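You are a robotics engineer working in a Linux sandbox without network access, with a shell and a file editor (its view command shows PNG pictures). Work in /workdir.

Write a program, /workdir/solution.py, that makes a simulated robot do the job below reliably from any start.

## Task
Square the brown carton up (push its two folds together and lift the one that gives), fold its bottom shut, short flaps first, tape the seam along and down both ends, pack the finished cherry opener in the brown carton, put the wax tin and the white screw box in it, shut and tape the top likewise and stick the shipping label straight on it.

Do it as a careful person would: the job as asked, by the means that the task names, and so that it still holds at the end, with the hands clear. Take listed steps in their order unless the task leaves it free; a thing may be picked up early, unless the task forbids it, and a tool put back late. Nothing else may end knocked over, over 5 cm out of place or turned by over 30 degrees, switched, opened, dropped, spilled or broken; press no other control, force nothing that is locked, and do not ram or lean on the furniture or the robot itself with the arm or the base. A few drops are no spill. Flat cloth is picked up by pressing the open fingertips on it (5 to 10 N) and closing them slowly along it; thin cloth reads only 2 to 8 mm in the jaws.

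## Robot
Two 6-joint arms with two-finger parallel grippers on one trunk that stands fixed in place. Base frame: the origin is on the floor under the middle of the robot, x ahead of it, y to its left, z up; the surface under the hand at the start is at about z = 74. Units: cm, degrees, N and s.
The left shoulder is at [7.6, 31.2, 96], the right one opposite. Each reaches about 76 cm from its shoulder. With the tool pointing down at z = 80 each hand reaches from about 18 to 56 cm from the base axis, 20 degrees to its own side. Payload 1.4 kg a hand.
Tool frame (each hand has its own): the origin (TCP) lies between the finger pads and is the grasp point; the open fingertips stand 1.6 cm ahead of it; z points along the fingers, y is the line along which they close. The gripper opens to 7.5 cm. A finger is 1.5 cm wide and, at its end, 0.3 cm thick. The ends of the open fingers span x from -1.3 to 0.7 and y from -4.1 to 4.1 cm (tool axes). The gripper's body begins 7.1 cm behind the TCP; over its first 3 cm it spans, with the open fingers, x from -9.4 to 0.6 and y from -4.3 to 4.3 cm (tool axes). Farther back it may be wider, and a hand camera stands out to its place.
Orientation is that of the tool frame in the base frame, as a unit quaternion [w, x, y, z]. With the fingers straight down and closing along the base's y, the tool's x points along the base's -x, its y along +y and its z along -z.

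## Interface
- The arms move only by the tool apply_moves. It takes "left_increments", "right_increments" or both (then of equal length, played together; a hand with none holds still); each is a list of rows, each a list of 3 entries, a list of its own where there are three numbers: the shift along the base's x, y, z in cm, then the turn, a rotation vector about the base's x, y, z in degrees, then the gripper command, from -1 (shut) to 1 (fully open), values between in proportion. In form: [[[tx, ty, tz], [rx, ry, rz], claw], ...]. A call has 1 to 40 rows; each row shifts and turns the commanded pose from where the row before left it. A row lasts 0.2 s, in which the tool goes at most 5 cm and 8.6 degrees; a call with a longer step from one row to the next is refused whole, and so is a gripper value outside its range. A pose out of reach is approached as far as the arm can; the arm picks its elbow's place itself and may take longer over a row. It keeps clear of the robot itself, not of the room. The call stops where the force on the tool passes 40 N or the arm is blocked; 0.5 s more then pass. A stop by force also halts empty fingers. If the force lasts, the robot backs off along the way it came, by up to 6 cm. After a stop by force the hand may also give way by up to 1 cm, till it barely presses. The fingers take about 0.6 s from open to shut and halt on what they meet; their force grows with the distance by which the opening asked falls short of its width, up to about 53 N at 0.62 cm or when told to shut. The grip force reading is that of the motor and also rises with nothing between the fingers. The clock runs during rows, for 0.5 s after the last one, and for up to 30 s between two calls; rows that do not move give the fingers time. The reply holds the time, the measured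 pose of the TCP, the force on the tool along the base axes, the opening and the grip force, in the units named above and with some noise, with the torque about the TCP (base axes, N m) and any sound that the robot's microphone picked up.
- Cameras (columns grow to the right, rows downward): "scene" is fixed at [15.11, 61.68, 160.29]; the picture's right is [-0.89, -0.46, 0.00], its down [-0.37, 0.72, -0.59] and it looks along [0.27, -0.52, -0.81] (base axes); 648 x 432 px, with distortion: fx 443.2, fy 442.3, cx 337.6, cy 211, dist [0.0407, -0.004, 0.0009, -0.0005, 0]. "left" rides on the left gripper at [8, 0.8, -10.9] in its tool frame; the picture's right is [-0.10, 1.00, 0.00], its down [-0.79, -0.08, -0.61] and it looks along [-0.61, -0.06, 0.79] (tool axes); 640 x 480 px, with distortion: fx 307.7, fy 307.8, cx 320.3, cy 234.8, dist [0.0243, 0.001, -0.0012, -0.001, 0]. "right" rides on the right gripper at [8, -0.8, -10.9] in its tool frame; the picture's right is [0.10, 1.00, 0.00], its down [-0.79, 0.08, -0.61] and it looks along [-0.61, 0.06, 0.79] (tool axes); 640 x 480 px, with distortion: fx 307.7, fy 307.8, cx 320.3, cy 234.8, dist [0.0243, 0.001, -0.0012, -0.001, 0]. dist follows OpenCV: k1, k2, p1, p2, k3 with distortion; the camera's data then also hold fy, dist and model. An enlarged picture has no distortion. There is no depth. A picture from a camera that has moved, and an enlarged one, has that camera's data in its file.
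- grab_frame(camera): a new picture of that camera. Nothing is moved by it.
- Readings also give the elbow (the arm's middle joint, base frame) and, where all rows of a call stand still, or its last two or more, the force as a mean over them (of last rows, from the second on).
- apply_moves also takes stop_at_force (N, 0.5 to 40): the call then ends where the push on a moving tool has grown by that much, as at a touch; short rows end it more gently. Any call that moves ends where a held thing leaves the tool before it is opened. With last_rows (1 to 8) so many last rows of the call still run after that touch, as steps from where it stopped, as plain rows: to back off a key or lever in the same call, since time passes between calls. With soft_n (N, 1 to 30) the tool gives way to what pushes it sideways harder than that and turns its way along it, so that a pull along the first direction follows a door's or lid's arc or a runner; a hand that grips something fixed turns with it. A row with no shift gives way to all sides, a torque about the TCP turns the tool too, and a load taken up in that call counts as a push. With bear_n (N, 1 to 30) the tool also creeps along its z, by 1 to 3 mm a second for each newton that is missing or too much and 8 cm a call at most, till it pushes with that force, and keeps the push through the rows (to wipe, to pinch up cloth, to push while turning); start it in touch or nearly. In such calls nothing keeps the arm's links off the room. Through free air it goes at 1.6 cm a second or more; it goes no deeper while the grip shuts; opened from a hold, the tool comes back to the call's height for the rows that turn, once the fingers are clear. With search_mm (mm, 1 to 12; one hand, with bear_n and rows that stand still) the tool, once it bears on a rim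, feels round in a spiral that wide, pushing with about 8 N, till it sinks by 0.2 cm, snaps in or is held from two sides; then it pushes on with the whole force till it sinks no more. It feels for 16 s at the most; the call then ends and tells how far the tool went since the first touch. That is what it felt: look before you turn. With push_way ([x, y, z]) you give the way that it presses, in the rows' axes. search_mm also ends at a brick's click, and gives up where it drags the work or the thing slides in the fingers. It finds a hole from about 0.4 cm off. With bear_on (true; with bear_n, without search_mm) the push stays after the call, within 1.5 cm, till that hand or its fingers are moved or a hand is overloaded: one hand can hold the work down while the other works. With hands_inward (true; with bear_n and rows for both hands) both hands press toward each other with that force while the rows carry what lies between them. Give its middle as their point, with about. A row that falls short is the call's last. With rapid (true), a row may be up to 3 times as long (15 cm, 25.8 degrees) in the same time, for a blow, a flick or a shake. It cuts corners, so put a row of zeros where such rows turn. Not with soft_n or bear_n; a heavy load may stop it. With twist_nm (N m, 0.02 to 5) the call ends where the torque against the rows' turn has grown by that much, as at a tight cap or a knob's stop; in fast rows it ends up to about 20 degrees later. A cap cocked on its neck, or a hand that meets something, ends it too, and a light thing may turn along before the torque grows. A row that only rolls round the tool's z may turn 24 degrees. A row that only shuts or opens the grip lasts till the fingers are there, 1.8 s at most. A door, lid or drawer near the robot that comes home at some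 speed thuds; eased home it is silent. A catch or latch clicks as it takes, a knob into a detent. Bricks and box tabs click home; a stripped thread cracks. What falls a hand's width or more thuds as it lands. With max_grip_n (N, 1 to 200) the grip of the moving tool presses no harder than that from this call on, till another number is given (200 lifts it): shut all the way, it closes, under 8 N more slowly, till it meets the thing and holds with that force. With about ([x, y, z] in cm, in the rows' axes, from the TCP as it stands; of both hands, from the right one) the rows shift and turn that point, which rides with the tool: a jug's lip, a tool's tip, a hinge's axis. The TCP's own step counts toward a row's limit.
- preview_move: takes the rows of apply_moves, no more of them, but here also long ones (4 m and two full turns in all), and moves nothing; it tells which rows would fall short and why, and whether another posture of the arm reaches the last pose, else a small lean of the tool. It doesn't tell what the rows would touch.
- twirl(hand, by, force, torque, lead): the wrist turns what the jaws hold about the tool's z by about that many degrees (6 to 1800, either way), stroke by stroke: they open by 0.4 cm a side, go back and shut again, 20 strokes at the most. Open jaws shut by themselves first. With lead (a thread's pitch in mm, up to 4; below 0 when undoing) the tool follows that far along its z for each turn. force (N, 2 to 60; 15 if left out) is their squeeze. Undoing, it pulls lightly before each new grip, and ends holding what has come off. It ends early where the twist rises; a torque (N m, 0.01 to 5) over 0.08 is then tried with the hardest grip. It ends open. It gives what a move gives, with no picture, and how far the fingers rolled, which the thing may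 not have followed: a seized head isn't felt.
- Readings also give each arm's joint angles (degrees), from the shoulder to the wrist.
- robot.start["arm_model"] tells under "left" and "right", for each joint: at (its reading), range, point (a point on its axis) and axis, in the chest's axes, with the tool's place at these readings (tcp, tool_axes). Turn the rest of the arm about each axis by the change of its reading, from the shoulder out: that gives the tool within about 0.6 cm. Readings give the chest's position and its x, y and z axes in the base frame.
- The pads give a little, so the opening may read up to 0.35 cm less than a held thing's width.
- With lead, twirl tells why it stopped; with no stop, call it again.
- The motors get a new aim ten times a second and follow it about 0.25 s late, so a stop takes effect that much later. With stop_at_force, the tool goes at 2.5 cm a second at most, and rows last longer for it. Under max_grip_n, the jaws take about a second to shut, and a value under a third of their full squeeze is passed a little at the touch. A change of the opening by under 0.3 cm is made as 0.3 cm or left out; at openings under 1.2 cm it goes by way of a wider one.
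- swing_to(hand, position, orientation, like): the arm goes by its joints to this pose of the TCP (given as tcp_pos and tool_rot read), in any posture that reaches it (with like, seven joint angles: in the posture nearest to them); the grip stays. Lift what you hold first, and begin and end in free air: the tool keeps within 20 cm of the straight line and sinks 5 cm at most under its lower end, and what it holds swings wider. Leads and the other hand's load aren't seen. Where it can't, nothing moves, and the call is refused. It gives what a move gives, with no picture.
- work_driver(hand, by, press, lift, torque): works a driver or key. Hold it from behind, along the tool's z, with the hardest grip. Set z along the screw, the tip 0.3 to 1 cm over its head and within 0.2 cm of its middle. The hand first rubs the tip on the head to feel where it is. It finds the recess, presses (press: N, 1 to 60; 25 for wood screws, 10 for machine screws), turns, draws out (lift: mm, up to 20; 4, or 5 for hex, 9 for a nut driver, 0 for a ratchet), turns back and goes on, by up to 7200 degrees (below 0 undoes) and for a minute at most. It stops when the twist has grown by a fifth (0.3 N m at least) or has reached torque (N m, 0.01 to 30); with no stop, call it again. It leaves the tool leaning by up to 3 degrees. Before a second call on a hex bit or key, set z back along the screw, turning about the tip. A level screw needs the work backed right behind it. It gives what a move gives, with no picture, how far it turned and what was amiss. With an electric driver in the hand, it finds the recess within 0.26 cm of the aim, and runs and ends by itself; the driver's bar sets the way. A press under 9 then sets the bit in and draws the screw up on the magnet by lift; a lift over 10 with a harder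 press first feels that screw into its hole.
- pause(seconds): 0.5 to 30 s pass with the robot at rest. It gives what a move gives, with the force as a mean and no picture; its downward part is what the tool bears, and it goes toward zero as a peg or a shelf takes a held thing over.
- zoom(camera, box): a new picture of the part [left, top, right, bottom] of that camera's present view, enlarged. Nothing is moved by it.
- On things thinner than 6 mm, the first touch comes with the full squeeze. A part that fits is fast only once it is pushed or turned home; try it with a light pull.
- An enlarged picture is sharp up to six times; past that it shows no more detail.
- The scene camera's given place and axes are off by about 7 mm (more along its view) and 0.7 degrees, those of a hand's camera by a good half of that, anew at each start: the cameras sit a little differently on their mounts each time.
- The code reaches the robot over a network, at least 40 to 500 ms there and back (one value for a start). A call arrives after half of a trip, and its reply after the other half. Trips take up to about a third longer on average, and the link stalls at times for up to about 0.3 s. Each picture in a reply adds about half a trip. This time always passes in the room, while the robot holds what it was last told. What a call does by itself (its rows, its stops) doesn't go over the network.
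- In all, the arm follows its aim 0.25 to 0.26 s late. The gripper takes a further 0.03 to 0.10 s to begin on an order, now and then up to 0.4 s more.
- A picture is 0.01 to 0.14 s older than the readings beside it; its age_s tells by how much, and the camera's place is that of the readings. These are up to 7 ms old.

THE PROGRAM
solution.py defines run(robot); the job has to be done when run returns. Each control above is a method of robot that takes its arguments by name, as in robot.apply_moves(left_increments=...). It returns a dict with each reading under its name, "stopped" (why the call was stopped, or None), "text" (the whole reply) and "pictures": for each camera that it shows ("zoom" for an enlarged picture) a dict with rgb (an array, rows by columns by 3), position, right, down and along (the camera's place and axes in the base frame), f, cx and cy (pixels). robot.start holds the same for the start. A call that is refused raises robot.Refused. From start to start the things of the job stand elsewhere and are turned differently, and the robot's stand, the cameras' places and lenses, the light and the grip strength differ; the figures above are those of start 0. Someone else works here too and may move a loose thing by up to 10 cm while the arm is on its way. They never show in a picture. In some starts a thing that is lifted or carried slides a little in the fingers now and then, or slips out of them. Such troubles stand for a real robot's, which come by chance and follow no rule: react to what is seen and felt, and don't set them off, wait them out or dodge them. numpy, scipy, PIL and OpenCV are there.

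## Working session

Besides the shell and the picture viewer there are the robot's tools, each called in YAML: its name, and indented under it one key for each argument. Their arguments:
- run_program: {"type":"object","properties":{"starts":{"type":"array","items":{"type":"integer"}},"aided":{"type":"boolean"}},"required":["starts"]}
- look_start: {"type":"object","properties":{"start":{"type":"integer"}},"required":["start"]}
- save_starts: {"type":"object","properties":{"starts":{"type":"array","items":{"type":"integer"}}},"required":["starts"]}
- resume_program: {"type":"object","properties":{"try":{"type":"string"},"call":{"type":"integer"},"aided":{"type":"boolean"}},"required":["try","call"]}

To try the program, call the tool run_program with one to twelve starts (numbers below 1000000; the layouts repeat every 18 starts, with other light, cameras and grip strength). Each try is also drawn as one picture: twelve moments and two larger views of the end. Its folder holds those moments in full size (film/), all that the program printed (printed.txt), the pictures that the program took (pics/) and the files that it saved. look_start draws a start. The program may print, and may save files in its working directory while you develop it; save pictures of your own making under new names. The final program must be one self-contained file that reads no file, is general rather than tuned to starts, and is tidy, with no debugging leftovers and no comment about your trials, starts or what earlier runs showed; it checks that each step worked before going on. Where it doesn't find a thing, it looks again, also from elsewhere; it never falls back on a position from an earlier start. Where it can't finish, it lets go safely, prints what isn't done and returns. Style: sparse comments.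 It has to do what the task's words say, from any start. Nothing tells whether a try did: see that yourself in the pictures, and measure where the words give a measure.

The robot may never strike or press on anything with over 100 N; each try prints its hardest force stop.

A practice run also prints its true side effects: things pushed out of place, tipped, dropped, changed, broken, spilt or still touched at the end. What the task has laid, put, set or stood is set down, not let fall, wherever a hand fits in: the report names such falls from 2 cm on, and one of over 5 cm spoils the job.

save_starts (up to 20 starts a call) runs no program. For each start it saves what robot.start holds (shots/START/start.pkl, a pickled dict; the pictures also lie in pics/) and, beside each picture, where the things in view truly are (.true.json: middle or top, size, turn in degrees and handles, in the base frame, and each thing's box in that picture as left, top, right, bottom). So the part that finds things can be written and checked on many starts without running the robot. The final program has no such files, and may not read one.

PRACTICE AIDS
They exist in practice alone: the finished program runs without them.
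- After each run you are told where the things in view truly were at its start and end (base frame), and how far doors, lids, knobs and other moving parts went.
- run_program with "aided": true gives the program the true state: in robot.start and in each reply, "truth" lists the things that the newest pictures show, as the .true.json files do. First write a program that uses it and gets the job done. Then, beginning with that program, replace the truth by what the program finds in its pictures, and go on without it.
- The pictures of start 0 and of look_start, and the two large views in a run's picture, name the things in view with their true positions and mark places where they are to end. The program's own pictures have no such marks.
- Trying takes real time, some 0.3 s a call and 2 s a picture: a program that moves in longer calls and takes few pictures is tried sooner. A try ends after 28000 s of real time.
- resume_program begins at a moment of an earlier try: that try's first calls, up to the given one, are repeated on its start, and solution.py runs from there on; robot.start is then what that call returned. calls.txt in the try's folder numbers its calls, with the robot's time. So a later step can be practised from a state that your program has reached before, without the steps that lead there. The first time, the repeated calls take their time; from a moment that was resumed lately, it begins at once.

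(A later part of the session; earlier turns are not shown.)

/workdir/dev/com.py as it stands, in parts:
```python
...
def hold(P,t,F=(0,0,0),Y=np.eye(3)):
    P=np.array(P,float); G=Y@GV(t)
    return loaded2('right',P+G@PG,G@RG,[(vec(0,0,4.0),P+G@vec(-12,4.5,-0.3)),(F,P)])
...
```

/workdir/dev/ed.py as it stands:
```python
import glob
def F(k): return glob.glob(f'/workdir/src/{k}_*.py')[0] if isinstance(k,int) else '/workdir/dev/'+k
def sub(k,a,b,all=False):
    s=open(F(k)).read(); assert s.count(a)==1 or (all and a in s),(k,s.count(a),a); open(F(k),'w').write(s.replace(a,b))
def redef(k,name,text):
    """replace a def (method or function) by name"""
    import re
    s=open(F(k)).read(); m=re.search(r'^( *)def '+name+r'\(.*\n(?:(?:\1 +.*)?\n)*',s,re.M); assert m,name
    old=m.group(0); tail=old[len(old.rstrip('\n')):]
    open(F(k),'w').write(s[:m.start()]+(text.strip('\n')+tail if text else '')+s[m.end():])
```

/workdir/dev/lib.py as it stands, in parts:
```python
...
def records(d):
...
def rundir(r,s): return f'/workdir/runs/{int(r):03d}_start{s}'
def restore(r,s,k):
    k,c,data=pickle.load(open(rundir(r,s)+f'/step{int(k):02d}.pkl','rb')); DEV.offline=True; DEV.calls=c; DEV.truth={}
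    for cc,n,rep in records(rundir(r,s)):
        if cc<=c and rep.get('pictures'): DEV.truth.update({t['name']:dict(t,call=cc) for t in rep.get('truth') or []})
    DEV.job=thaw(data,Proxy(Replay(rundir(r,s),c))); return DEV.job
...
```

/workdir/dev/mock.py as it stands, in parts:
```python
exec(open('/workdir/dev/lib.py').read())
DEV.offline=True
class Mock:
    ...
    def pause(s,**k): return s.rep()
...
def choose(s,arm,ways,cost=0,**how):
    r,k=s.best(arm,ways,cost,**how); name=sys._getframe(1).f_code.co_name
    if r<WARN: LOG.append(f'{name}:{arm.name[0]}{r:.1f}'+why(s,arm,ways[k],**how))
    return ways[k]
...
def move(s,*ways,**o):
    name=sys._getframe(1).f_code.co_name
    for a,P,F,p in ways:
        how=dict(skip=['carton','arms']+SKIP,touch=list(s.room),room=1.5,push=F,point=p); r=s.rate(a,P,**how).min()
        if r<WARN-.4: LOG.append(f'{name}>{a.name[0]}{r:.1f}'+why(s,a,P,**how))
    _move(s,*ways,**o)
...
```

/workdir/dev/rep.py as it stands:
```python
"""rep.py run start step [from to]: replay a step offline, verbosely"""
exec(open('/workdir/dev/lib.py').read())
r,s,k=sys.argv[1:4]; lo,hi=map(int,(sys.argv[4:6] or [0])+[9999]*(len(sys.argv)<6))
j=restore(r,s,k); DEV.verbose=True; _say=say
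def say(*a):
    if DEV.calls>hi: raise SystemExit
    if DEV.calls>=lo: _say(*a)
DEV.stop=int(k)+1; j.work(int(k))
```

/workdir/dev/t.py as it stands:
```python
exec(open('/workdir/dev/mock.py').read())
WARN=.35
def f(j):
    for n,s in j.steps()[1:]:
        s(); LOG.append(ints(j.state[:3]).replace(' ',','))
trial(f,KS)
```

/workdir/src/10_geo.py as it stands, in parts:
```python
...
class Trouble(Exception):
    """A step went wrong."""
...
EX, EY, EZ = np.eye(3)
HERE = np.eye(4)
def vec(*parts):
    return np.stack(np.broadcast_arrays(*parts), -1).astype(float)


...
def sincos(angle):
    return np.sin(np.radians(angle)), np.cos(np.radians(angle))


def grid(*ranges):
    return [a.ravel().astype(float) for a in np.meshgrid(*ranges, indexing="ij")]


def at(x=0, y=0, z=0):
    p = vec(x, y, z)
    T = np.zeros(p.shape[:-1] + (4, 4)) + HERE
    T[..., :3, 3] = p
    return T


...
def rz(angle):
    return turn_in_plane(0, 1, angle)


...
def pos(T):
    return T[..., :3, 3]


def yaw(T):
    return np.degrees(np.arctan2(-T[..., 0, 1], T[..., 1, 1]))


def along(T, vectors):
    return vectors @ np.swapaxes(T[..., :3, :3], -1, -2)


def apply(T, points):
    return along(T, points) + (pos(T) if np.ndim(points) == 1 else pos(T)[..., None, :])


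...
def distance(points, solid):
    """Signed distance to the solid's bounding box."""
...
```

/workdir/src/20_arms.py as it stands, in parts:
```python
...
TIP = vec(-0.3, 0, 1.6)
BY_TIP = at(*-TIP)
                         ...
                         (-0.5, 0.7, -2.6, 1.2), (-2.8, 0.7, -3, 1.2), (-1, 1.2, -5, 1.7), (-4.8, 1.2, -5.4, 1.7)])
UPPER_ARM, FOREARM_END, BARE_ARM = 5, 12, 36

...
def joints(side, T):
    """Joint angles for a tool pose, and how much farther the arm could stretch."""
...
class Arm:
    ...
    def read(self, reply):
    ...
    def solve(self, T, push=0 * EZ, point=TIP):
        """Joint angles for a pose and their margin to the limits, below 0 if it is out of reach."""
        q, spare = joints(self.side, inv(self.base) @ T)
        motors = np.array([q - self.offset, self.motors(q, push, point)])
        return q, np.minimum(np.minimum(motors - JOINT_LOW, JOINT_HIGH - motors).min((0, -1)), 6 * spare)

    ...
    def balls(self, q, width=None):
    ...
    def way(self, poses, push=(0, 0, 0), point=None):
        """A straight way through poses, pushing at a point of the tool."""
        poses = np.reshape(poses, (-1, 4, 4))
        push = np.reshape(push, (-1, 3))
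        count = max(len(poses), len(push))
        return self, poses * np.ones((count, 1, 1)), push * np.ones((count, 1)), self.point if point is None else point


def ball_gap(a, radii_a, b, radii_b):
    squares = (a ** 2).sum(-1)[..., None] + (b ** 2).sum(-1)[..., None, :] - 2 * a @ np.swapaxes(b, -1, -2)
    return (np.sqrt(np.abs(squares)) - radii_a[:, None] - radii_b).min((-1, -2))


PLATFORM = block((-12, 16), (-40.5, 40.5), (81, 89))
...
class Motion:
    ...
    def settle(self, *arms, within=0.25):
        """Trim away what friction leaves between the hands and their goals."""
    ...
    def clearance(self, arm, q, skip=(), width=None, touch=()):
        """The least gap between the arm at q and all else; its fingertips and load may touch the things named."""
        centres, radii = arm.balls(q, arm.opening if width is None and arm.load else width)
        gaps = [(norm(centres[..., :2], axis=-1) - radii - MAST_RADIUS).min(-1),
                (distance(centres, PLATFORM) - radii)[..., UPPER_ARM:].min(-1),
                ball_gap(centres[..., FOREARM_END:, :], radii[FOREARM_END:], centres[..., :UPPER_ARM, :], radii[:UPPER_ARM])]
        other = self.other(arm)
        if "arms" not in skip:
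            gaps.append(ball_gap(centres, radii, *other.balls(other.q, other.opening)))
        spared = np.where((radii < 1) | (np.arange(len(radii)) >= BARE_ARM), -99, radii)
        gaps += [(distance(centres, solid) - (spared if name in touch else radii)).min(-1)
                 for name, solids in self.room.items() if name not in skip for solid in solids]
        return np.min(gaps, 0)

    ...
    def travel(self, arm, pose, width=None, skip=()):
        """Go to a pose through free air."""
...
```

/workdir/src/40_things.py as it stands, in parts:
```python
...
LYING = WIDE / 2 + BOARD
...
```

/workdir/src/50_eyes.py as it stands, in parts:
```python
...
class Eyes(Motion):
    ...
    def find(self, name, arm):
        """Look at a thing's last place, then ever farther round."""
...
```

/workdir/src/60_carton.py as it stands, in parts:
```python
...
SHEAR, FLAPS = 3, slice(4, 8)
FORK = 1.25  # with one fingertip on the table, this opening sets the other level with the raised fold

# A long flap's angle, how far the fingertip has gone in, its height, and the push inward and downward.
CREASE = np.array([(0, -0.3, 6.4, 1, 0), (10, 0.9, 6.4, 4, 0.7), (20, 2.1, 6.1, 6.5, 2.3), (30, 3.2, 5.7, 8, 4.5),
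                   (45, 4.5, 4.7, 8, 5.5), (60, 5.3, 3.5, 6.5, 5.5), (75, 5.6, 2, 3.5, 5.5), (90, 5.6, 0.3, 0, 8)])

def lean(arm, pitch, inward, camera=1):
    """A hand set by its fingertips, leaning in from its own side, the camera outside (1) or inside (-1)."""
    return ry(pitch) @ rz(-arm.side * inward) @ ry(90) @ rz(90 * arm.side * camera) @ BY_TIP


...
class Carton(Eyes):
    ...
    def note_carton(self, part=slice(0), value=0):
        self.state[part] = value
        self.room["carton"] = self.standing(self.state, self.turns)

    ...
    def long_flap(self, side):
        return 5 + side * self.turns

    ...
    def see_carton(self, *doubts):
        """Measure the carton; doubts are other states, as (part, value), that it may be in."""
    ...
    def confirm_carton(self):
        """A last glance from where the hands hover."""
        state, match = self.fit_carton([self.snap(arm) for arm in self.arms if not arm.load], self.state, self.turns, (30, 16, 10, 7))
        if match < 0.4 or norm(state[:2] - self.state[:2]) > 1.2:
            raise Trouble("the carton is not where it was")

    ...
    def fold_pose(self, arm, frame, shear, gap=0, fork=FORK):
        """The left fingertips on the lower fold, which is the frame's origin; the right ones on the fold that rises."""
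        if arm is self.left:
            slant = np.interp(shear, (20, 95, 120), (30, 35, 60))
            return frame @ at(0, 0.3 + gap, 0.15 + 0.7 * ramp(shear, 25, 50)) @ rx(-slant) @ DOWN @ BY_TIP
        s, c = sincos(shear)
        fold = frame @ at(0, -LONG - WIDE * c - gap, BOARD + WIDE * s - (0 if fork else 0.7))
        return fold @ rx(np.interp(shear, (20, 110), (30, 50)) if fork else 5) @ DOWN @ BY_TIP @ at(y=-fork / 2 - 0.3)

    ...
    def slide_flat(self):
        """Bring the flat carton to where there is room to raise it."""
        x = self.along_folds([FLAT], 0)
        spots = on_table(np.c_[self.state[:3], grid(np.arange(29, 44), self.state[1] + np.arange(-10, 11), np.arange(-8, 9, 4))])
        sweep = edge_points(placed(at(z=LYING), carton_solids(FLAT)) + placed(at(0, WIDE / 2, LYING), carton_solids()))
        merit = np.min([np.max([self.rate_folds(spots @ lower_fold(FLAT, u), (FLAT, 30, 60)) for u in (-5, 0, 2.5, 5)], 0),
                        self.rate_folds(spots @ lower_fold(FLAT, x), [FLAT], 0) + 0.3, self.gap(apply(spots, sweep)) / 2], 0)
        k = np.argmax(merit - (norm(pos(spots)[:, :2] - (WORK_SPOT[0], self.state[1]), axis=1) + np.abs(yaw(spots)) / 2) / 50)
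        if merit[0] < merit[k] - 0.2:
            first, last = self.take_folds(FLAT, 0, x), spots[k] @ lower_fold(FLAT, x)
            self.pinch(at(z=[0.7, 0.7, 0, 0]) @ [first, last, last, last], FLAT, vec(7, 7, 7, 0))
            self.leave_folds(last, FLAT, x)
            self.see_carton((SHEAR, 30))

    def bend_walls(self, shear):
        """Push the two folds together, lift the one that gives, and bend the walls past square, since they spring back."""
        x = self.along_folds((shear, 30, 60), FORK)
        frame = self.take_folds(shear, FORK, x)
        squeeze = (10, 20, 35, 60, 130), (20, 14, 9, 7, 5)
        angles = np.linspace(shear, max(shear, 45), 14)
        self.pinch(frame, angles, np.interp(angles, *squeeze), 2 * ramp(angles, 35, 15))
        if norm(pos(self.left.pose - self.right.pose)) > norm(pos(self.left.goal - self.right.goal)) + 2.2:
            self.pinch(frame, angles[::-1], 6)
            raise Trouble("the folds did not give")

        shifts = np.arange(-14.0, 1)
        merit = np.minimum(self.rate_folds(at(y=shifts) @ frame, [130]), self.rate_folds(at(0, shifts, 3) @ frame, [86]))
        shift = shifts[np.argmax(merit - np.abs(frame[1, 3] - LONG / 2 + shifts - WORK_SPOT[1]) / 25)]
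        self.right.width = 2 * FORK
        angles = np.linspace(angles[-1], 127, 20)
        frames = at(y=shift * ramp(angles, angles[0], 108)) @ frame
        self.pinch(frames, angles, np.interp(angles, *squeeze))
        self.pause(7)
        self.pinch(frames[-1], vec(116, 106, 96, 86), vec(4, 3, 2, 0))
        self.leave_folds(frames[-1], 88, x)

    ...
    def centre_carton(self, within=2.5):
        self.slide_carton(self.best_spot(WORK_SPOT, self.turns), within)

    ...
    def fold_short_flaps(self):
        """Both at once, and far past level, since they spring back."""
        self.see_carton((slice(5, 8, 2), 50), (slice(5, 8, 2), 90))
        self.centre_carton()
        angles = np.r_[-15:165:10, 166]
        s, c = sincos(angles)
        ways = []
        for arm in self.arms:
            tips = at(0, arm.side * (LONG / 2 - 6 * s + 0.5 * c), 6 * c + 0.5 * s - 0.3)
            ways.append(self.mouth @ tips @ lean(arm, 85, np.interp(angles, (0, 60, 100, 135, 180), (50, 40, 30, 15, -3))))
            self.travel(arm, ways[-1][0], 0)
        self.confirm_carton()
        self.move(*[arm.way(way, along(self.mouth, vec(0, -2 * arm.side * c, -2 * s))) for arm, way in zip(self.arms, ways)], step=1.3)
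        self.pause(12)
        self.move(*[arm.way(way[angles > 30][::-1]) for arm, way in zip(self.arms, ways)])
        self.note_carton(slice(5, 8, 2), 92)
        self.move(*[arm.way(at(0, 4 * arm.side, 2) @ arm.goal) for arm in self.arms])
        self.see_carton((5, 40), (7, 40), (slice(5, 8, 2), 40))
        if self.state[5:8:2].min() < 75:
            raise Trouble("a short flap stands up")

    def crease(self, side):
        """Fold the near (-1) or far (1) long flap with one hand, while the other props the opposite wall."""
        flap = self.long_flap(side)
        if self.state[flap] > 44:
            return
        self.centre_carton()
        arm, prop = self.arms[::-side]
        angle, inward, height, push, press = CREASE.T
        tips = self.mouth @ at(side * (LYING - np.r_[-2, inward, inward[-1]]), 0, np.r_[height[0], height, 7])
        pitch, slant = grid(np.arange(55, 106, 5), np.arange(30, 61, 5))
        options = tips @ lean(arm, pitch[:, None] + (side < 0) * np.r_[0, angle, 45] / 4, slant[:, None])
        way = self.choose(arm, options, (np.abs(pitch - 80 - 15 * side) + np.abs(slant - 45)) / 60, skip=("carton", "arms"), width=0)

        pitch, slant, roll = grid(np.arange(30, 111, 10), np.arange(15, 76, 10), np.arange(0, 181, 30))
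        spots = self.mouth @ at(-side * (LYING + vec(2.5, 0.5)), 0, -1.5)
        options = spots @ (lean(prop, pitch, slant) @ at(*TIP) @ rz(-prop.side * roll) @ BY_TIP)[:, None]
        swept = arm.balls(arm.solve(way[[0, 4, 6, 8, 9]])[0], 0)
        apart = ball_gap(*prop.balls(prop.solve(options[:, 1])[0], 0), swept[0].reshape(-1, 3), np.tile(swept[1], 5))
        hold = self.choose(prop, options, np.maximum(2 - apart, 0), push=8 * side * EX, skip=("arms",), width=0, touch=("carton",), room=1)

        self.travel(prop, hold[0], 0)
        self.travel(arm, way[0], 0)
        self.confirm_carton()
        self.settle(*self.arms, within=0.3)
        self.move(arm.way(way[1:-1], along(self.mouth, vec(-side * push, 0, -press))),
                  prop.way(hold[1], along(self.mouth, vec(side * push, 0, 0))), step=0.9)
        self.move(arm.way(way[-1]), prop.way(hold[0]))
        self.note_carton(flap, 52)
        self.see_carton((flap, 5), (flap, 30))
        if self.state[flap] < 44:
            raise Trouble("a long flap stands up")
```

View /workdir/dev/m.png

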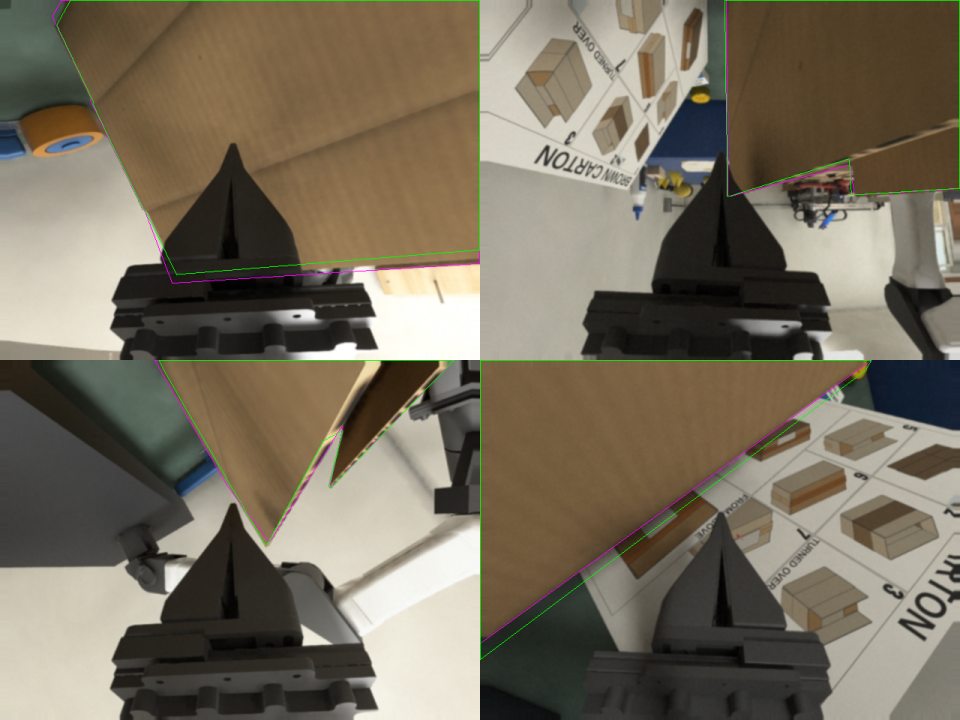

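```bash
cd /workdir && cat > dev/t2.py <<'EOF'
exec(open('/workdir/dev/lib.py').read())
j=restore(58,10,1)
for c,n,r in records(rundir(58,10)):
    if c in(57,106):
        i=r['text'].find('out of reach'); print(r['text'][i-30:i+330]); a=j.right; a.read(r)
        for q in (a.raw,joints(-1,r['sent'][1])[0]):
            a.base=HERE; c,rad=a.balls(q); print(q,(distance(c,PLATFORM)-rad)[5:].round(1)[:16],c[18])
print(j.right.offset,pos(j.left.base),j.left.offset)
EOF
dev/py dev/t2.py; grep -n -i "platform\|PLAT" dev/coll.py | cut -c1-200
```

```text
1, -39.39, 118.58]
right hand out of reach, approached as far as the arm can: row 9 (row 9: the arm would meet the robot's body; short by 0.8 cm and 0.0 degrees)
left joints allow a turn about the tool's z of: [130.0, -110.0]
right joints allow a turn about the tool's z of: [140.0, -80.0]
chest position: [0.01, 0.0, 96.0]
chest axes: [[1.0, 0.0, 0.0], [0.0, 
[-40.8  36.6 128.1  35.6  28.2 -36. ] [22.8 19.3 16.2 13.9 12.  12.8 14.2  8.6  8.5  6.6  6.9 11.4 11.6  0.5  3.7  9.2] [ 14.6 -43.2  84.6]
[-37.3  33.4 125.   35.4  25.7 -32.8] [24.  20.9 17.9 15.9 14.2 15.  16.5 10.8 11.1  9.2  9.7 14.  14.4  1.3  5.8 11.3] [ 17.2 -43.8  85.9]
61, -37.1, 118.79]
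right hand out of reach, approached as far as the arm can: row 6 (row 6: the arm would meet the robot's body; short by 0.9 cm and 2.0 degrees)
left joints allow a turn about the tool's z of: [120.0, -120.0]
right joints allow a turn about the tool's z of: [140.0, 0.0]
chest position: [0.01, 0.01, 96.0]
chest axes: [[1.0, 0.0, 0.0001], [0.0
[-30.3  35.8 134.1  24.2  32.8 -19.2] [22.8 18.9 15.4 12.7 10.5 11.9 13.7  8.1  9.2  8.6  7.6 13.2 12.3 -1.7  3.6 11.6] [ 16.5 -37.3  84.1]
[-25.6  31.1 131.3  29.9  34.6 -15.4] [24.4 21.  17.7 15.3 13.2 14.1 15.7 10.1 11.3 10.6  9.6 15.3 14.3  0.4  5.7 12.3] [ 18.6 -36.2  86.9]
[ 1.4  0.6  0.8 -0.9  1.   3.3] [ 0.2  0.3 -0.4] [ 1.4  0.   1.1  4.8  0.8 -0.3]
```

```bash
cd /workdir && cat > /tmp/e.py <<'EOF'
exec(open('/workdir/dev/ed.py').read())
sub(20,"UPPER_ARM, FOREARM_END, BARE_ARM = 5, 12, 36","UPPER_ARM, FOREARM_END, CAMERA_BALL, BARE_ARM = 5, 12, 18, 36")
sub(20,"[..., UPPER_ARM:].min(-1),\n","[..., UPPER_ARM:].min(-1), distance(centres[..., CAMERA_BALL, :], PLATFORM) - 3.8,\n")
sub(60,"FORK = 1.25","FORK = 2.0")
sub(60,"(20, 95, 120), (30, 35, 60)","(20, 95, 120), (22, 35, 58)")
sub(60,"(20, 110), (30, 50)","(12, 110), (21, 50)")
sub(60,"        self.right.width = 2 * FORK\n","")
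sub(60,"self.pause(12)","self.pause(6)")
sub(60,"norm(state[:2] - self.state[:2]) > 1.2","norm((state[:2] - self.state[:2]) * (1, 0.5)) > 1.4")
sub(60,"if self.state[flap] > 44:","if self.state[flap] > 38:")
sub(60,"if self.state[flap] < 44:","if self.state[flap] < 38:")
sub(60,"        self.move(arm.way(way[-1]), prop.way(hold[0]))\n","        self.pause(10)\n        self.move(arm.way(way[-1]), prop.way(hold[0]))\n")
sub(60,"np.abs(yaw(spots)) / 2) / 50","np.abs(yaw(spots))) / 50")
EOF
python3 /tmp/e.py; dev/both dev/t.py | cut -c1-230; cat dev/gunh.py | cut -c1-250; grep -n "^GUN" dev/coll.py | cut -c1-400
```

```text
0 37,-13,0 37,-2,0 | 174s cpu9
1 31,-1,0 carry0.3(joint@7 q4)(joint@7 q4) 35,0,0 | 167s cpu11
2 35,-6,0 37,0,0 | 170s cpu7
3 34,-11,0 carry0.3(self@1)(self@1) 34,-2,0 37,-2,0 | 199s cpu15
4 42,-9,0 40,-6,0 37,-2,0 | 189s cpu10
5 37,-1,0 | 152s cpu7
6 35,-1,0 | 151s cpu7
7 32,-5,0 37,-3,0 37,0,0 | 193s cpu10
8 32,-3,4 carry0.2(self@0)(self@0) 34,0,0 | 170s cpu9
9 35,0,0 | 158s cpu8
10 pinch>r-0.1(self@0) pinch>r-0.2(self@2) 36,-16,-6 37,-4,0 | 162s cpu9
11 37,-7,0 37,0,0 | 165s cpu7
12 42,0,0 37,0,0 | 174s cpu11
13 37,-14,-4 37,-2,0 | 176s cpu10
14 35,-7,0 37,-3,0 37,0,0 | 179s cpu8
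15 37,0,0 | 148s cpu7
16 35,-1,0 | 151s cpu7
17 35,-9,0 37,-3,0 37,0,0 | 188s cpu10
def GH(hand,t):
    s=SIDE[hand]; return rx(s*t)@np.column_stack([-EZ,s*EY,s*EX])
GRASP={'right':(vec(-19,3.45,-0.6),axes(-EZ,x=EX)),'left':(vec(-26,3.45,0.8),axes(EZ,x=EX))}
def ghold(hand,P,G,F=(0,0,0),w=4.0,c=None,back=0):
    pg,rg=GRASP[hand]; P=np.array(P,float)
    r=loaded2(hand,P+G@(pg-back*rg[:,2]),G@rg,[(vec(0,0,w),P+G@vec(-12,4.5,-0.3)),(F,P)])
    return r if c is None else r+(c,)
def gpose(a):
    pg,rg=GRASP[a.name]; G=a.R@rg.T; return a.p-G@pg,G
def holder(hand,C,Y,z,fz=0,v=4,c=0.5): return push(hand,C+Y@vec(0,v*SIDE[hand],z),Y@lean(hand,90,38,1),(0,0,-fz),c)
def inhand(b,a):
    if type(b.robot).__name__=='Mock': return
    g=TR(b).get('blue tape gun')
    if g:
        P,G=gpose(a); print('      gun centre err',G.T@(g['centre']-P)-vec(-14.1,5.1,0),'handle err',G.T@(g['handles'][0]-P)-vec(-23.44,3.4,0),'grip',b.last[a.name+'_grip_force'])
def troll(b,a):
    if type(b.robot).__name__=='Mock': return gpose(a)
    rep=b.robot.grab_frame(camera='scene'); b.calls+=1; b.last=dict(b.last,truth=rep['truth'])
    g=TR(b)['blue tape gun']; P,G=gpose(a); d=unit(np.array(g['centre'])-g['handles'][0])
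    G=turn(np.degrees(np.cross(G@unit(vec(9.34,1.7,0)),d)))@G
    return g['centre']+G@vec(14.1,-5.1,0),G
17:GUN=np.array([(0,0,1.5,1.4),(0,0,-1.5,1.4),(-3,2.5,0,3)]+[(-10.6+3*np.cos(a),5.95+3*np.sin(a),0,3.2) for a in np.arange(6)*np.pi/3]+[(-x,3.45,0,1.7) for x in (18,21,24,28)])
```

```bash
cd /workdir && python3 dev/build.py && ls old && cat old/exp17.py | cut -c1-260 && cat $(ls -t old/exp*.py | head -1) | cut -c1-260
```

```text
1361 lines
exp0.py
exp1.py
exp10.py
exp11.py
exp12.py
exp13.py
exp14.py
exp15.py
exp16.py
exp17.py
exp18.py
exp19.py
exp2.py
exp3.py
exp4.py
exp5.py
exp6.py
exp7.py
exp8.py
exp9.py
f1.py
fitc.py
fitk.py
rect.py
s2.py
s3.py
s4.py
s5.py
scan1.py
summ.py
def run(robot):
    b=boot(robot); C,Y=cpose(b,(37.85,1.8,-4))
    def go(h,v,z,t,fv=0,fz=0,step=0.7,u=0):
        s=SIDE[h]; b.move(**{h:[ghold(h,C+Y@vec(u,s*v,z),Y@GH(h,t),Y@vec(0,-s*fv,-fz))]},step=step)
        print('      rel',Y.T@(gpose(b.arms[h])[0]-C))
    b.move(left=[holder('left',C,Y,4),holder('left',C,Y,5,v=17,c=1)])
    go('right',7,1.2,10,0,5); go('right',-1,1.2,10,1,5)
    for z in (3,5,6,7,8,9,10): go('right',-1,z,10)
    shot(b,'a','left')
    G=rz(90)@GH('right',0); P=vec(31,0,99)
    b.glide(right=[ghold('right',P,G)],left=[ghold('left',P,G,w=0,c=1,back=9)])
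    shot(b,'a','left'); inhand(b,b.R)
    P,G=gpose(b.R)
    b.move(left=[ghold('left',P,G,w=0,c=1)],step=1.5)
    shot(b,'a','left')
    b.move(left=[(b.L.cp,b.L.cR,-1)],max_grip_n=200)
    shot(b,'a','scene',P+vec(0,0,20),20)
    b.move(right=[(b.R.p,b.R.R,1)],left=[ghold('left',P,G)])
    b.move(right=[ghold('right',P,G,w=0,back=9)],step=1.5)
    shot(b,'a','right'); inhand(b,b.L)
    b.glide(left=[ghold('left',C+Y@vec(0,19,4),Y@GH('left',0))],right=[(b.R.cp,b.R.cR)])
    b.glide(right=[holder('right',C,Y,8,v=12),holder('right',C,Y,3)])
    b.move(right=[holder('right',C,Y,0.3,15)],step=1)
    shot(b,'a','right'); inhand(b,b.L)
    go('left',19,-6.5,3,step=2); shot(b,'a','right'); inhand(b,b.L)
    for f in (0,1,2,3,4,5): go('left',16.6,-6.5,3,f); peek(b); inhand(b,b.L)
    go('left',16.6,-1,3,4.5); go('left',17.5,3,3); go('left',13.5,3,10); go('left',13.5,1.2,10,0,5); go('left',5,1.2,10,1,5); go('left',5,3,10)
    b.move(right=[holder('right',C,Y,4),holder('right',C,Y,5,v=19,c=1)])
    go('left',5,1.2,10,1,5,u=1); go('left',-6,1.2,10,1,5,u=1); go('left',-6,11,10); go('left',25,11,0,step=3)
    shot(b,'a','scene',C,25)
QUIET=True; STRICT=False
def run(robot):
    b=boot(robot); rs=np.random.RandomState(3); out=[]
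    park={n:chain(n,vec(25*SIDE[n]*(n=='left'),-10,90,40,0,0))[2:] for n in SIDE}
    b.glide(left=[park['left']],right=[park['right']])
    for n in SIDE:
        Q=[]; s=SIDE[n]
        while len(Q)<26:
            q=rs.uniform(vec(-5,-35,40,-70,-80,-110),vec(60,50,150,85,80,110))*vec(-s,1,1,1,1,1)
            pts,_,p,R=chain(n,q); eye=p+R@vec(8,0,-10.9)
            if unit(vec(48,8,74)-eye)@R@vec(-0.45,0,0.89)>0.92 and min(p[2],eye[2],pts[4,2]-5)>97 and min(p[0],pts[4,0],eye[0])>22 and abs(p[1])<30: Q.append(q)
        q=b.arms[n].q
        while Q:
            q=Q.pop(int(np.argmin([np.abs(x-q).sum() for x in Q]))); q0=b.arms[n].q
            b.glide(**{n:[chain(n,q)[2:]]})
            r=robot.grab_frame(camera=n); pic=r['pictures'][n]; a=b.arms[n]
            out.append(dict(n=n,qc=q,q=a.q,q0=q0,p=a.p,R=a.R,pic={k:v for k,v in pic.items() if k!='rgb'},truth=r['truth']))
        b.glide(**{n:[park[n]]})
    pickle.dump(out,open('cal.pkl','wb'))
    print(out[0]['pic'])
```

run_program:
  starts: [1,10,14]
  aided: true

```text
start 1: the program ran to its end; ended at 310 s after 133 calls; force stops 0; side effects: none; picture: runs/059_start1/film.png
truly, at the start (base frame, cm): brown carton middle [29.4, 4.8, 74.2], turned -83.0 degrees; finished cherry opener middle [27.2, 32.7, 76.0], turned -180.0 degrees; brown carton inside top [24.0, 4.1, 82.6], turned -83.0 degrees; wax tin middle [47.8, 42.0, 75.1], turned -175.0 degrees; white screw box middle [49.1, 34.0, 75.0], turned 23.0 degrees; shipping label middle [54.3, -34.8, 81.5], turned -85.0 degrees; brown carton back wall middle [31.4, -11.6, 75.1], turned to 178.0 degrees (shut 90.0, open 0.0); brown carton back bottom flap middle [21.2, -12.8, 75.1], turned to 0.0 degrees (shut 90.0,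 open 0.0); brown carton front bottom flap middle [19.2, 3.6, 74.2], turned to 0.0 degrees (shut 90.0, open 0.0); brown carton back top flap middle [41.5, -10.4, 75.1], turned to 0.0 degrees (shut 90.0, open 0.0); brown carton left wall middle [28.6, 11.5, 74.9], turned to 2.0 degrees (shut 90.0, open 0.0); brown carton front top flap middle [39.6, 6.0, 74.2], turned to 0.0 degrees (shut 90.0, open 0.0); brown carton left bottom flap middle [18.8, 10.3, 74.9], turned to 0.0 degrees (shut 90.0, open 0.0); brown carton left top flap middle [38.4, 12.7, 74.9], turned to 0.0 degrees (shut 90.0, open 0.0); leaflet middle [56.4, 8.3, 87.3], turned -89.0 degrees; blue tape gun middle [30.4, -37.6, 76.9], turned 10.0 degrees
truly, at the end (base frame, cm): brown carton middle [25.1, 0.8, 88.4], turned -98.0 degrees; finished cherry opener middle [27.2, 32.7, 76.0], turned -180.0 degrees; white screw box middle [49.1, 34.0, 75.0], turned 23.0 degrees; shipping label middle [54.3, -34.8, 81.5], turned -85.0 degrees; brown carton right bottom flap middle [31.7, -11.0, 93.6], turned to 96.1 degrees (shut 90.0, open 0.0); brown carton left bottom flap middle [35.3, 10.7, 93.6], turned to 96.8 degrees (shut 90.0, open 0.0); brown carton front bottom flap middle [28.4, 0.3, 97.0], turned to 53.2 degrees (shut 90.0, open 0.0); brown carton back bottom flap middle [38.6, -0.6, 97.0], turned to 53.1 degrees (shut 90.0, open 0.0); brown carton right wall middle [31.3, -15.2, 88.4], turned to 92.1 degrees (shut 90.0, open 0.0); brown carton left wall middle [35.7, 14.9, 88.4], turned to 92.1 degrees (shut 90.0, open 0.0); brown carton back wall middle [41.9, -1.1, 88.4], turned to 87.9 degrees (shut 90.0, open 0.0); brown carton left top flap middle [35.7, 14.8, 78.5], turned to 1.2 degrees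 (shut 90.0, open 0.0); brown carton right top flap middle [31.3, -15.2, 78.5], turned to -0.0 degrees (shut 90.0, open 0.0); brown carton front top flap middle [25.2, 0.8, 78.1], turned to 1.1 degrees (shut 90.0, open 0.0); brown carton back top flap middle [41.9, -1.1, 78.1], turned to 0.4 degrees (shut 90.0, open 0.0); leaflet middle [56.7, 8.2, 87.3], turned -88.0 degrees
truly, parts that move: brown carton back wall turns from 90 (shut) to 0 (open) degrees: 178 at the start, 46.1 to 178 on the way, 87.9 at the end; brown carton back bottom flap turns from 90 (shut) to 0 (open) degrees: 0 at the start, -1.5 to 90.5 on the way, 53.1 at the end; brown carton front bottom flap turns from 90 (shut) to 0 (open) degrees: 0 at the start, -1.5 to 90.4 on the way, 53.2 at the end; brown carton back top flap turns from 90 (shut) to 0 (open) degrees: 0 at the start, -0.3 to 2.4 on the way, 0.4 at the end; brown carton left wall turns from 90 (shut) to 0 (open) degrees: 2 at the start, 2 to 133.9 on the way, 92.1 at the end; brown carton front top flap turns from 90 (shut) to 0 (open) degrees: 0 at the start, -0.4 to 1.3 on the way, 1.1 at the end; brown carton left bottom flap turns from 90 (shut) to 0 (open) degrees: 0 at the start, 0 to 161 on the way, 96.8 at the end; brown carton left top flap turns from 90 (shut) to 0 (open) degrees: 0 at the start, 0 to 2.7 on the way, 1.2 at the end

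start 10: the program ran to its end; ended at 328 s after 127 calls; force stops 0; side effects: none; picture: runs/059_start10/film.png
truly, at the start (base frame, cm): brown carton middle [35.7, -8.3, 74.2], turned -96.0 degrees; finished cherry opener middle [31.1, 21.9, 76.0], turned -179.0 degrees; brown carton inside top [30.3, -7.8, 82.6], turned -96.0 degrees; wax tin middle [50.5, 25.0, 75.1], turned 150.0 degrees; white screw box middle [62.9, 28.1, 75.0], turned 23.0 degrees; shipping label middle [65.0, -45.5, 81.5], turned -81.0 degrees; blue tape gun middle [35.4, -47.6, 76.9], turned 10.0 degrees; brown carton left wall middle [36.3, -1.6, 74.9], turned to 2.0 degrees (shut 90.0, open 0.0); brown carton left bottom flap middle [26.5, -0.6, 74.9], turned to 0.0 degrees (shut 90.0, open 0.0); brown carton left top flap middle [46.2, -2.6, 74.9], turned to 0.0 degrees (shut 90.0, open 0.0); brown carton right bottom flap middle [23.6, -30.5, 74.5], turned to -0.0 degrees (shut 90.0, open 0.0); brown carton right wall middle [33.4, -31.5, 74.5], turned to 2.0 degrees (shut 90.0, open 0.0); brown carton front bottom flap middle [25.5, -7.3, 74.2], turned to 0.0 degrees (shut 90.0, open 0.0); brown carton back bottom flap middle [23.9, -23.7, 75.1], turned to 0.0 degrees (shut 90.0, open 0.0); brown carton back wall middle [34.1, -24.7, 75.1], turned to 178.0 degrees (shut 90.0, open 0.0); brown carton front top flap middle [45.9, -9.3, 74.2], turned to 0.0 degrees (shut 90.0, open 0.0)
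truly, at the end (base frame, cm): brown carton middle [30.2, -3.2, 88.4], turned -96.0 degrees; finished cherry opener middle [31.1, 21.9, 76.0], turned -179.0 degrees; wax tin middle [50.5, 25.0, 75.1], turned 150.0 degrees; white screw box middle [62.9, 28.1, 75.0], turned 23.0 degrees; shipping label middle [65.0, -45.5, 81.5], turned -81.0 degrees; brown carton front bottom flap middle [33.6, -3.5, 97.0], turned to 53.4 degrees (shut 90.0, open 0.0); brown carton right bottom flap middle [37.6, -15.0, 93.5], turned to 97.3 degrees (shut 90.0, open 0.0); brown carton back bottom flap middle [43.7, -4.5, 97.0], turned to 53.1 degrees (shut 90.0, open 0.0); brown carton right wall middle [37.2, -19.1, 88.4], turned to 89.9 degrees (shut 90.0, open 0.0); brown carton left bottom flap middle [39.7, 6.9, 93.7], turned to 95.7 degrees (shut 90.0, open 0.0); brown carton back wall middle [47.0, -4.8, 88.4], turned to 90.1 degrees (shut 90.0, open 0.0); brown carton left wall middle [40.1, 11.1, 88.4], turned to 89.9 degrees (shut 90.0, open 0.0); brown carton front top flap middle [30.3, -3.2, 78.1], turned to 1.2 degrees (shut 90.0, open 0.0); brown carton right top flap middle [37.1, -19.1, 78.5], turned to -0.0 degrees (shut 90.0, open 0.0); brown carton back top flap middle [47.0, -4.8, 78.1], turned to 0.3 degrees (shut 90.0, open 0.0); brown carton left top flap middle [40.1, 11.1, 78.5], turned to -0.0 degrees (shut 90.0, open 0.0)
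truly, parts that move: brown carton left wall turns from 90 (shut) to 0 (open) degrees: 2 at the start, 2 to 135 on the way, 89.9 at the end; brown carton left bottom flap turns from 90 (shut) to 0 (open) degrees: 0 at the start, 0 to 159.1 on the way, 95.7 at the end; brown carton left top flap turns from 90 (shut) to 0 (open) degrees: 0 at the start, 0 to 0 on the way, -0 at the end; brown carton right bottom flap turns from 90 (shut) to 0 (open) degrees: -0 at the start, -0 to 161.9 on the way, 97.3 at the end; brown carton right wall turns from 90 (shut) to 0 (open) degrees: 2 at the start, 2 to 135 on the way, 89.9 at the end; brown carton front bottom flap turns from 90 (shut) to 0 (open) degrees: 0 at the start, 0 to 90.7 on the way, 53.4 at the end; brown carton back bottom flap turns from 90 (shut) to 0 (open) degrees: 0 at the start, 0 to 90.6 on the way, 53.1 at the end; brown carton back wall turns from 90 (shut) to 0 (open) degrees: 178 at the start, 45 to 178 on the way, 90.1 at the end

start 14: the program ran to its end; ended at 439 s after 189 calls; force stops 0; side effects: none; picture: runs/059_start14/film.png
truly, at the start (base frame, cm): brown carton middle [35.8, 0.5, 74.2], turned -96.0 degrees; finished cherry opener middle [40.0, 30.8, 76.0], turned 174.0 degrees; brown carton inside top [30.3, 1.1, 82.6], turned -96.0 degrees; wax tin middle [60.0, 28.8, 75.1], turned -141.0 degrees; white screw box middle [63.5, 18.6, 75.0], turned 111.0 degrees; shipping label middle [63.3, -39.1, 81.5], turned -77.0 degrees; brown carton back wall middle [34.0, -15.9, 75.1], turned to 178.0 degrees (shut 90.0, open 0.0); brown carton back bottom flap middle [23.8, -14.8, 75.1], turned to 0.0 degrees (shut 90.0, open 0.0); brown carton front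 bottom flap middle [25.6, 1.6, 74.2], turned to 0.0 degrees (shut 90.0, open 0.0); brown carton back top flap middle [44.1, -17.0, 75.1], turned to 0.0 degrees (shut 90.0, open 0.0); brown carton left wall middle [36.5, 7.2, 74.9], turned to 2.0 degrees (shut 90.0, open 0.0); brown carton front top flap middle [46.0, -0.6, 74.2], turned to 0.0 degrees (shut 90.0, open 0.0); brown carton left bottom flap middle [26.7, 8.3, 74.9], turned to 0.0 degrees (shut 90.0, open 0.0); brown carton left top flap middle [46.3, 6.1, 74.9], turned to 0.0 degrees (shut 90.0, open 0.0); wax rag middle [53.5, 59.3, 90.1], its own corners [[42.7, 69.8, 90.1], [42.8, 49.1, 90.1], [63.7, 49.1, 90.1], [63.6, 69.9, 90.1]], 100% lying open; blue tape gun middle [40.4, -42.6, 76.9], turned 10.0 degrees
truly, at the end (base frame, cm): brown carton middle [30.1, -0.4, 88.4], turned -91.0 degrees; finished cherry opener middle [40.0, 30.8, 76.0], turned 174.0 degrees; brown carton inside top [38.5, -0.6, 93.9], turned -91.0 degrees; wax tin middle [60.0, 28.8, 75.1], turned -141.0 degrees; white screw box middle [63.5, 18.6, 75.0], turned 111.0 degrees; shipping label middle [63.3, -39.1, 81.5], turned -77.0 degrees; brown carton front bottom flap middle [30.1, -0.4, 98.7], turned to 0.3 degrees (shut 90.0, open 0.0); brown carton left bottom flap middle [38.6, 10.1, 93.6], turned to 96.5 degrees (shut 90.0, open 0.0); brown carton right bottom flap middle [38.4, -12.0, 93.6], turned to 96.6 degrees (shut 90.0, open 0.0); brown carton back bottom flap middle [45.1, -1.4, 98.2], turned to 25.9 degrees (shut 90.0, open 0.0); brown carton right wall middle [38.2, -16.1, 88.4], turned to 87.6 degrees (shut 90.0, open 0.0); brown carton left wall middle [38.8, 14.2, 88.4], turned to 87.6 degrees (shut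 90.0, open 0.0); brown carton back wall middle [46.9, -1.4, 88.4], turned to 92.4 degrees (shut 90.0, open 0.0); brown carton front top flap middle [30.2, -0.4, 78.1], turned to 0.8 degrees (shut 90.0, open 0.0); brown carton left top flap middle [38.8, 14.2, 78.5], turned to -0.0 degrees (shut 90.0, open 0.0); brown carton right top flap middle [38.2, -16.1, 78.5], turned to -0.0 degrees (shut 90.0, open 0.0)
truly, parts that move: brown carton back wall turns from 90 (shut) to 0 (open) degrees: 178 at the start, 45.2 to 178 on the way, 92.4 at the end; brown carton back bottom flap turns from 90 (shut) to 0 (open) degrees: 0 at the start, 0 to 42.9 on the way, 25.9 at the end; brown carton front bottom flap turns from 90 (shut) to 0 (open) degrees: 0 at the start, 0 to 0.3 on the way, 0.3 at the end; brown carton back top flap turns from 90 (shut) to 0 (open) degrees: 0 at the start, 0 to 1.7 on the way, 1.5 at the end; brown carton left wall turns from 90 (shut) to 0 (open) degrees: 2 at the start, 2 to 134.8 on the way, 87.6 at the end; brown carton front top flap turns from 90 (shut) to 0 (open) degrees: 0 at the start, 0 to 3.7 on the way, 0.8 at the end; brown carton left bottom flap turns from 90 (shut) to 0 (open) degrees: 0 at the start, 0 to 161.2 on the way, 96.5 at the end; brown carton left top flap turns from 90 (shut) to 0 (open) degrees: 0 at the start, 0 to 0 on the way, -0 at the end
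```

```bash
cd /workdir && dev/pr - '!!|==|REACH|Stop|confirm|^#[0-9]+ [^s]'
```

```text
--- 059_start1
== 0 look round #0 t0 cpu0
== 1 square the carton up #36 t70 cpu5
#56 confirm [0.7 0. -0.4 -1.3] 1.02
== 2 turn its bottom up #67 t146 cpu9
== 3 fold the bottom's short flaps #93 t200 cpu13
== 4 fold the bottom's long flaps #109 t241 cpu14
#113 confirm [-0.2 1.4 -0.3 0.1] 0.94
== end #133 t309 cpu16
--- 059_start10
== 0 look round #0 t0 cpu0
== 1 square the carton up #36 t71 cpu6
== 2 turn its bottom up #55 t128 cpu8
== 3 fold the bottom's short flaps #80 t201 cpu13
== 4 fold the bottom's long flaps #105 t262 cpu15
#109 confirm [-0.8 2.1 -2.5 0.1] 0.88
#120 confirm [-0.5 -0.6 -0.8 0.2] 1.0
== end #127 t328 cpu17
--- 059_start14
== 0 look round #0 t0 cpu0
== 1 square the carton up #36 t62 cpu6
== 2 turn its bottom up #67 t132 cpu9
#84 confirm [1.1 0.2 -0.7 3.6] 0.87
== 3 fold the bottom's short flaps #91 t185 cpu12
== 4 fold the bottom's long flaps #116 t236 cpu14
#120 confirm [-0.3 0.7 -0.1 0.3] 0.94
#128 !! a long flap stands up crease
#152 !! a long flap stands up crease
#165 !! a long flap stands up crease
#188 !! a long flap stands up crease
Stopped: a long flap stands up. Not done: fold the bottom's long flaps.
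```

```bash
cd /workdir && dev/py dev/rep.py 59 14 4 116 128; dev/py dev/rep.py 59 10 4 105 127 | cut -c1-170; ls runs/059_start14/film | head -20
```

```text
== 4 fold the bottom's long flaps #116 t0 cpu0
#117 l [26.5 -0.2 93. ] e [-0.1 0.1 0.1] F [1. -0. -0.] 0.0 r [32. -17.6 111.8] e [-0.1 0.3 -0.1] F [0. -0. 0.] 0.0
#118 l [26.6 -0.3 93. ] e [-0.1 0.1 0.1] F [1. -0. -0.] 0.0 r [47.9 0.1 100.9] e [-0.3 0.2 0.1] F [-0. -0. 1.] 0.0
#120 confirm [-0.3 0.7 -0.1 0.3] 0.94
#121 l [26.5 -0.3 93. ] e [-0.1 0.1 0.1] F [1. -0. -0.] 0.0 r [48.3 0. 100.7] e [-0. 0.1 -0.1] F [-0. -0. 1.] 0.0
#122 l [28.6 -0. 93. ] e [-0.1 0.3 0.1] F [1. -1. -1.] 0.0 r [44.7 0. 97. ] e [4.1 0.2 2.3] F [-4. 0. -9.] 0.0
#123 l [28.6 -0. 93. ] e [-0.1 0.3 0.1] F [1. -1. -1.] 0.0 r [44.7 0. 97. ] e [4. 0.2 2.3] F [-4. -0. -9.] 0.0
#124 l [26.7 -0.2 92.7] e [0. 0.1 -0.2] F [-1. 0. -0.] 0.0 r [41.3 -0.4 101.1] e [0.6 -0.2 -0.3] F [-1. -0. 1.] 0.0
#125 l [24.1 13.7 110.6] e [0.1 0.1 -0.2] F [-2. 0. 1.] 0.0 r [41.2 -0.4 101.1] e [0.6 -0.2 -0.3] F [-1. -0. 1.] 0.0
#127 l [24. 13.6 110.7] e [-0. 0. -0.2] F [-0. 0. 0.] 0.0 r [27.8 -16.3 111.8] e [-0.1 0.4 0.2] F [2. 0. -1.] 0.0
#128 see k1 [39.2 -1.3 -4.2] 89 -1 92 28 92 d [1.5 -1.2 -4.8] m0.59/81 | e [0.3 0. 0.7] 88 0 97 26 97 tilt 90
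#128 !! a long flap stands up crease
== 4 fold the bottom's long flaps #105 t0 cpu0
#106 l [26.6 -2.6 93.1] e [0.1 0. 0.2] F [-1. 0. 1.] 0.0 r [34.2 -16.7 112.2] e [0.2 -0. -0.2] F [-1. -1. 1.] 0.0
#107 l [26.6 -2.6 93.1] e [0.1 0. 0.2] F [-0. 0. 0.] 0.0 r [48.1 -2.7 100.9] e [-0. -0.1 0.1] F [-1. 0. -0.] 0.0
#109 confirm [-0.8 2.1 -2.5 0.1] 0.88
#110 l [28.6 -2.6 92.9] e [0.1 0.1 0. ] F [-1. 0. 0.] 0.0 r [40.2 -3. 95.3] e [-0.4 -0.4 0.6] F [1. 3. -11.] 0.0
#111 l [28.7 -2.6 93. ] e [0.1 0.1 0.1] F [-1. 0. 0.] 0.0 r [40.1 -3. 95.3] e [-0.4 -0.4 0.6] F [1. 2. -11.] 0.0
#112 l [26.8 -2.6 92.9] e [0.2 0.1 -0. ] F [-2. 1. 1.] 0.0 r [40.7 -2.6 101.2] e [0.1 0. -0.2] F [-0. -0. 0.] 0.0
#113 l [26.5 11.5 107.8] e [0.2 -0. 0.1] F [-2. 1. 1.] 0.0 r [40.7 -2.6 101.3] e [0.1 0.1 -0.1] F [-0. -1. 0.] 0.0
#115 l [26.5 11.5 107.8] e [0.2 -0. 0.1] F [-2. 1. 1.] 0.0 r [33.2 -18.9 111.6] e [0.2 0.2 0.1] F [-0. -0. 0.] 0.0
#116 see k1 [38. -2.9 -3.5] 90 -1 92 51 92 d [0.4 -0.3 -3.6] m0.87/1 | e [0.7 0.1 -0.2] 91 0 96 53 98 tilt 90
#117 l [26.5 11.5 107.8] e [0.2 -0. 0.1] F [-2. 1. 1.] 0.0 r [49.2 -3.4 92.9] e [0.1 0.2 0. ] F [0. -0. 0.] 0.0
#118 l [27.4 -2.1 100.8] e [-0.1 0.2 -0. ] F [0. -0. -0.] 0.0 r [49.2 -3.4 93. ] e [0.1 0.2 0.1] F [0. -0. 0.] 0.0
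#120 confirm [-0.5 -0.6 -0.8 0.2] 1.0
#121 l [35.9 -2.6 95.2] e [0.8 0.2 0.5] F [-1. -1. -8.] 0.0 r [47.1 -3.5 92.5] e [0.1 -0.1 -0.4] F [0. -0. 0.] 0.0
#122 l [35.9 -2.5 95.2] e [0.9 0.2 0.5] F [-1. -1. -8.] 0.0 r [47.1 -3.5 92.5] e [0.1 -0.1 -0.4] F [0. 0. 0.] 0.0
#123 l [35. -2.5 100.6] e [-0. 0.2 -0.8] F [0. 1. 1.] 0.0 r [49. -3.5 92.9] e [-0. 0.1 -0. ] F [-0. -1. 0.] 0.0
#124 l [30.7 14.2 112.7] e [-0.1 0.1 -0.3] F [-1. 0. 1.] 0.0 r [49. -3.5 92.9] e [-0. 0.1 0. ] F [-1. -1. 0.] 0.0
#126 l [30.7 14.2 112.7] e [-0.1 0.1 -0.3] F [-1. 0. 1.] 0.0 r [28.6 -10.7 103.5] e [0.2 0.1 -0.2] F [-0. -1. 1.] 0.0
#127 see k1 [37.6 -2.9 -3.4] 89 53 92 68 92 d [-0.4 0. 0.1] m0.82/1 | e [0.5 0.2 -0.1] 90 53 96 53 97 tilt 90
== end #127 t328 cpu2
00_0s.png
01_21s.png
02_45s.png
03_69s.png
04_95s.png
05_120s.png
06_157s.png
07_187s.png
08_241s.png
09_290s.png
10_381s.png
11_439s.png
```

```bash
cd /workdir && cat > /tmp/e.py <<'EOF'
exec(open('/workdir/dev/ed.py').read())
s=open(F(60)).read(); i=s.index("\n# A long flap's angle"); k=s.index("\n\ndef lean("); open(F(60),'w').write(s[:i]+s[k:])
redef(60,'crease','''
    def crease(self, side):
        """Fold the near (-1) or far (1) long flap with one hand, while the other props the opposite wall."""
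        flap = self.long_flap(side)
        if self.state[flap] > 42:
            return
        self.centre_carton()
        arm, prop = self.arms[::-side]
        angles = np.arange(-20, 91, 5)
        (s, c), radius = sincos(angles), np.interp(angles, (40, 90), (6.5, 5.8))
        tips = self.mouth @ at(side * (LYING - np.r_[radius * s - 0.3 * c, 5.5]), 0, np.r_[radius * c + 0.3 * s, 7])
        s, c = sincos(np.interp(angles, (0, 60, 90), (0, 42, 90)))
        push = np.interp(angles, (-5, 30, 60, 90), (0, 9.5, 8.5, 8))[:, None] * along(self.mouth, vec(-side * c, 0, -s))
        pitch, slant = grid(np.arange(55, 106, 5), np.arange(30, 61, 5))
        options = tips @ lean(arm, pitch[:, None] + (side < 0) * np.r_[angles.clip(0), 45] / 4, slant[:, None])
        way = self.choose(arm, options, (np.abs(pitch - 80 - 15 * side) + np.abs(slant - 45)) / 60, skip=("carton", "arms"), width=0)

        pitch, slant, roll = grid(np.arange(30, 111, 10), np.arange(15, 76, 10), np.arange(0, 181, 30))
        spots = self.mouth @ at(-side * (LYING + vec(2.5, 0.5)), 0, -1.5)
        options = spots @ (lean(prop, pitch, slant) @ at(*TIP) @ rz(-prop.side * roll) @ BY_TIP)[:, None]
        centres, radii = arm.balls(arm.solve(way[[0, 8, 14, 18, 22]])[0], 0)
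        apart = ball_gap(*prop.balls(prop.solve(options[:, 1])[0], 0), centres.reshape(-1, 3), np.tile(radii, 5))
        hold = self.choose(prop, options, np.maximum(2 - apart, 0), push=8 * side * EX, skip=("arms",), width=0, touch=("carton",), room=1)

        self.travel(prop, hold[0], 0)
        self.travel(arm, way[0], 0)
        self.confirm_carton()
        self.settle(*self.arms, within=0.3)
        k, last, effort = 0, len(angles) - 1, 1
        for _ in range(14):
            aim = min(k + 4, last)
            self.move(arm.way(way[aim], effort * push[aim]), prop.way(hold[1], effort * push[aim] * (-1, -1, 0)), step=0.9)
            x, _, z = apply(inv(self.mouth) @ arm.pose, TIP)
            k = np.abs(angles - np.degrees(np.arctan2(LYING - side * x, z)) - 3).argmin()
            if aim == last and k > last - 3:
                self.pause(10)
                break
            effort += 0.15 * (k < aim - 2)
        self.move(arm.way(way[-1]), prop.way(hold[0]))
        self.note_carton(flap, 52)
        self.see_carton((flap, 5), (flap, 30))
        if self.state[flap] < 42:
            raise Trouble("a long flap stands up")
''')
EOF
python3 /tmp/e.py; python3 dev/build.py from=59:14:4 v
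```

```text
resume 059_start14 call 116
1369 lines
```

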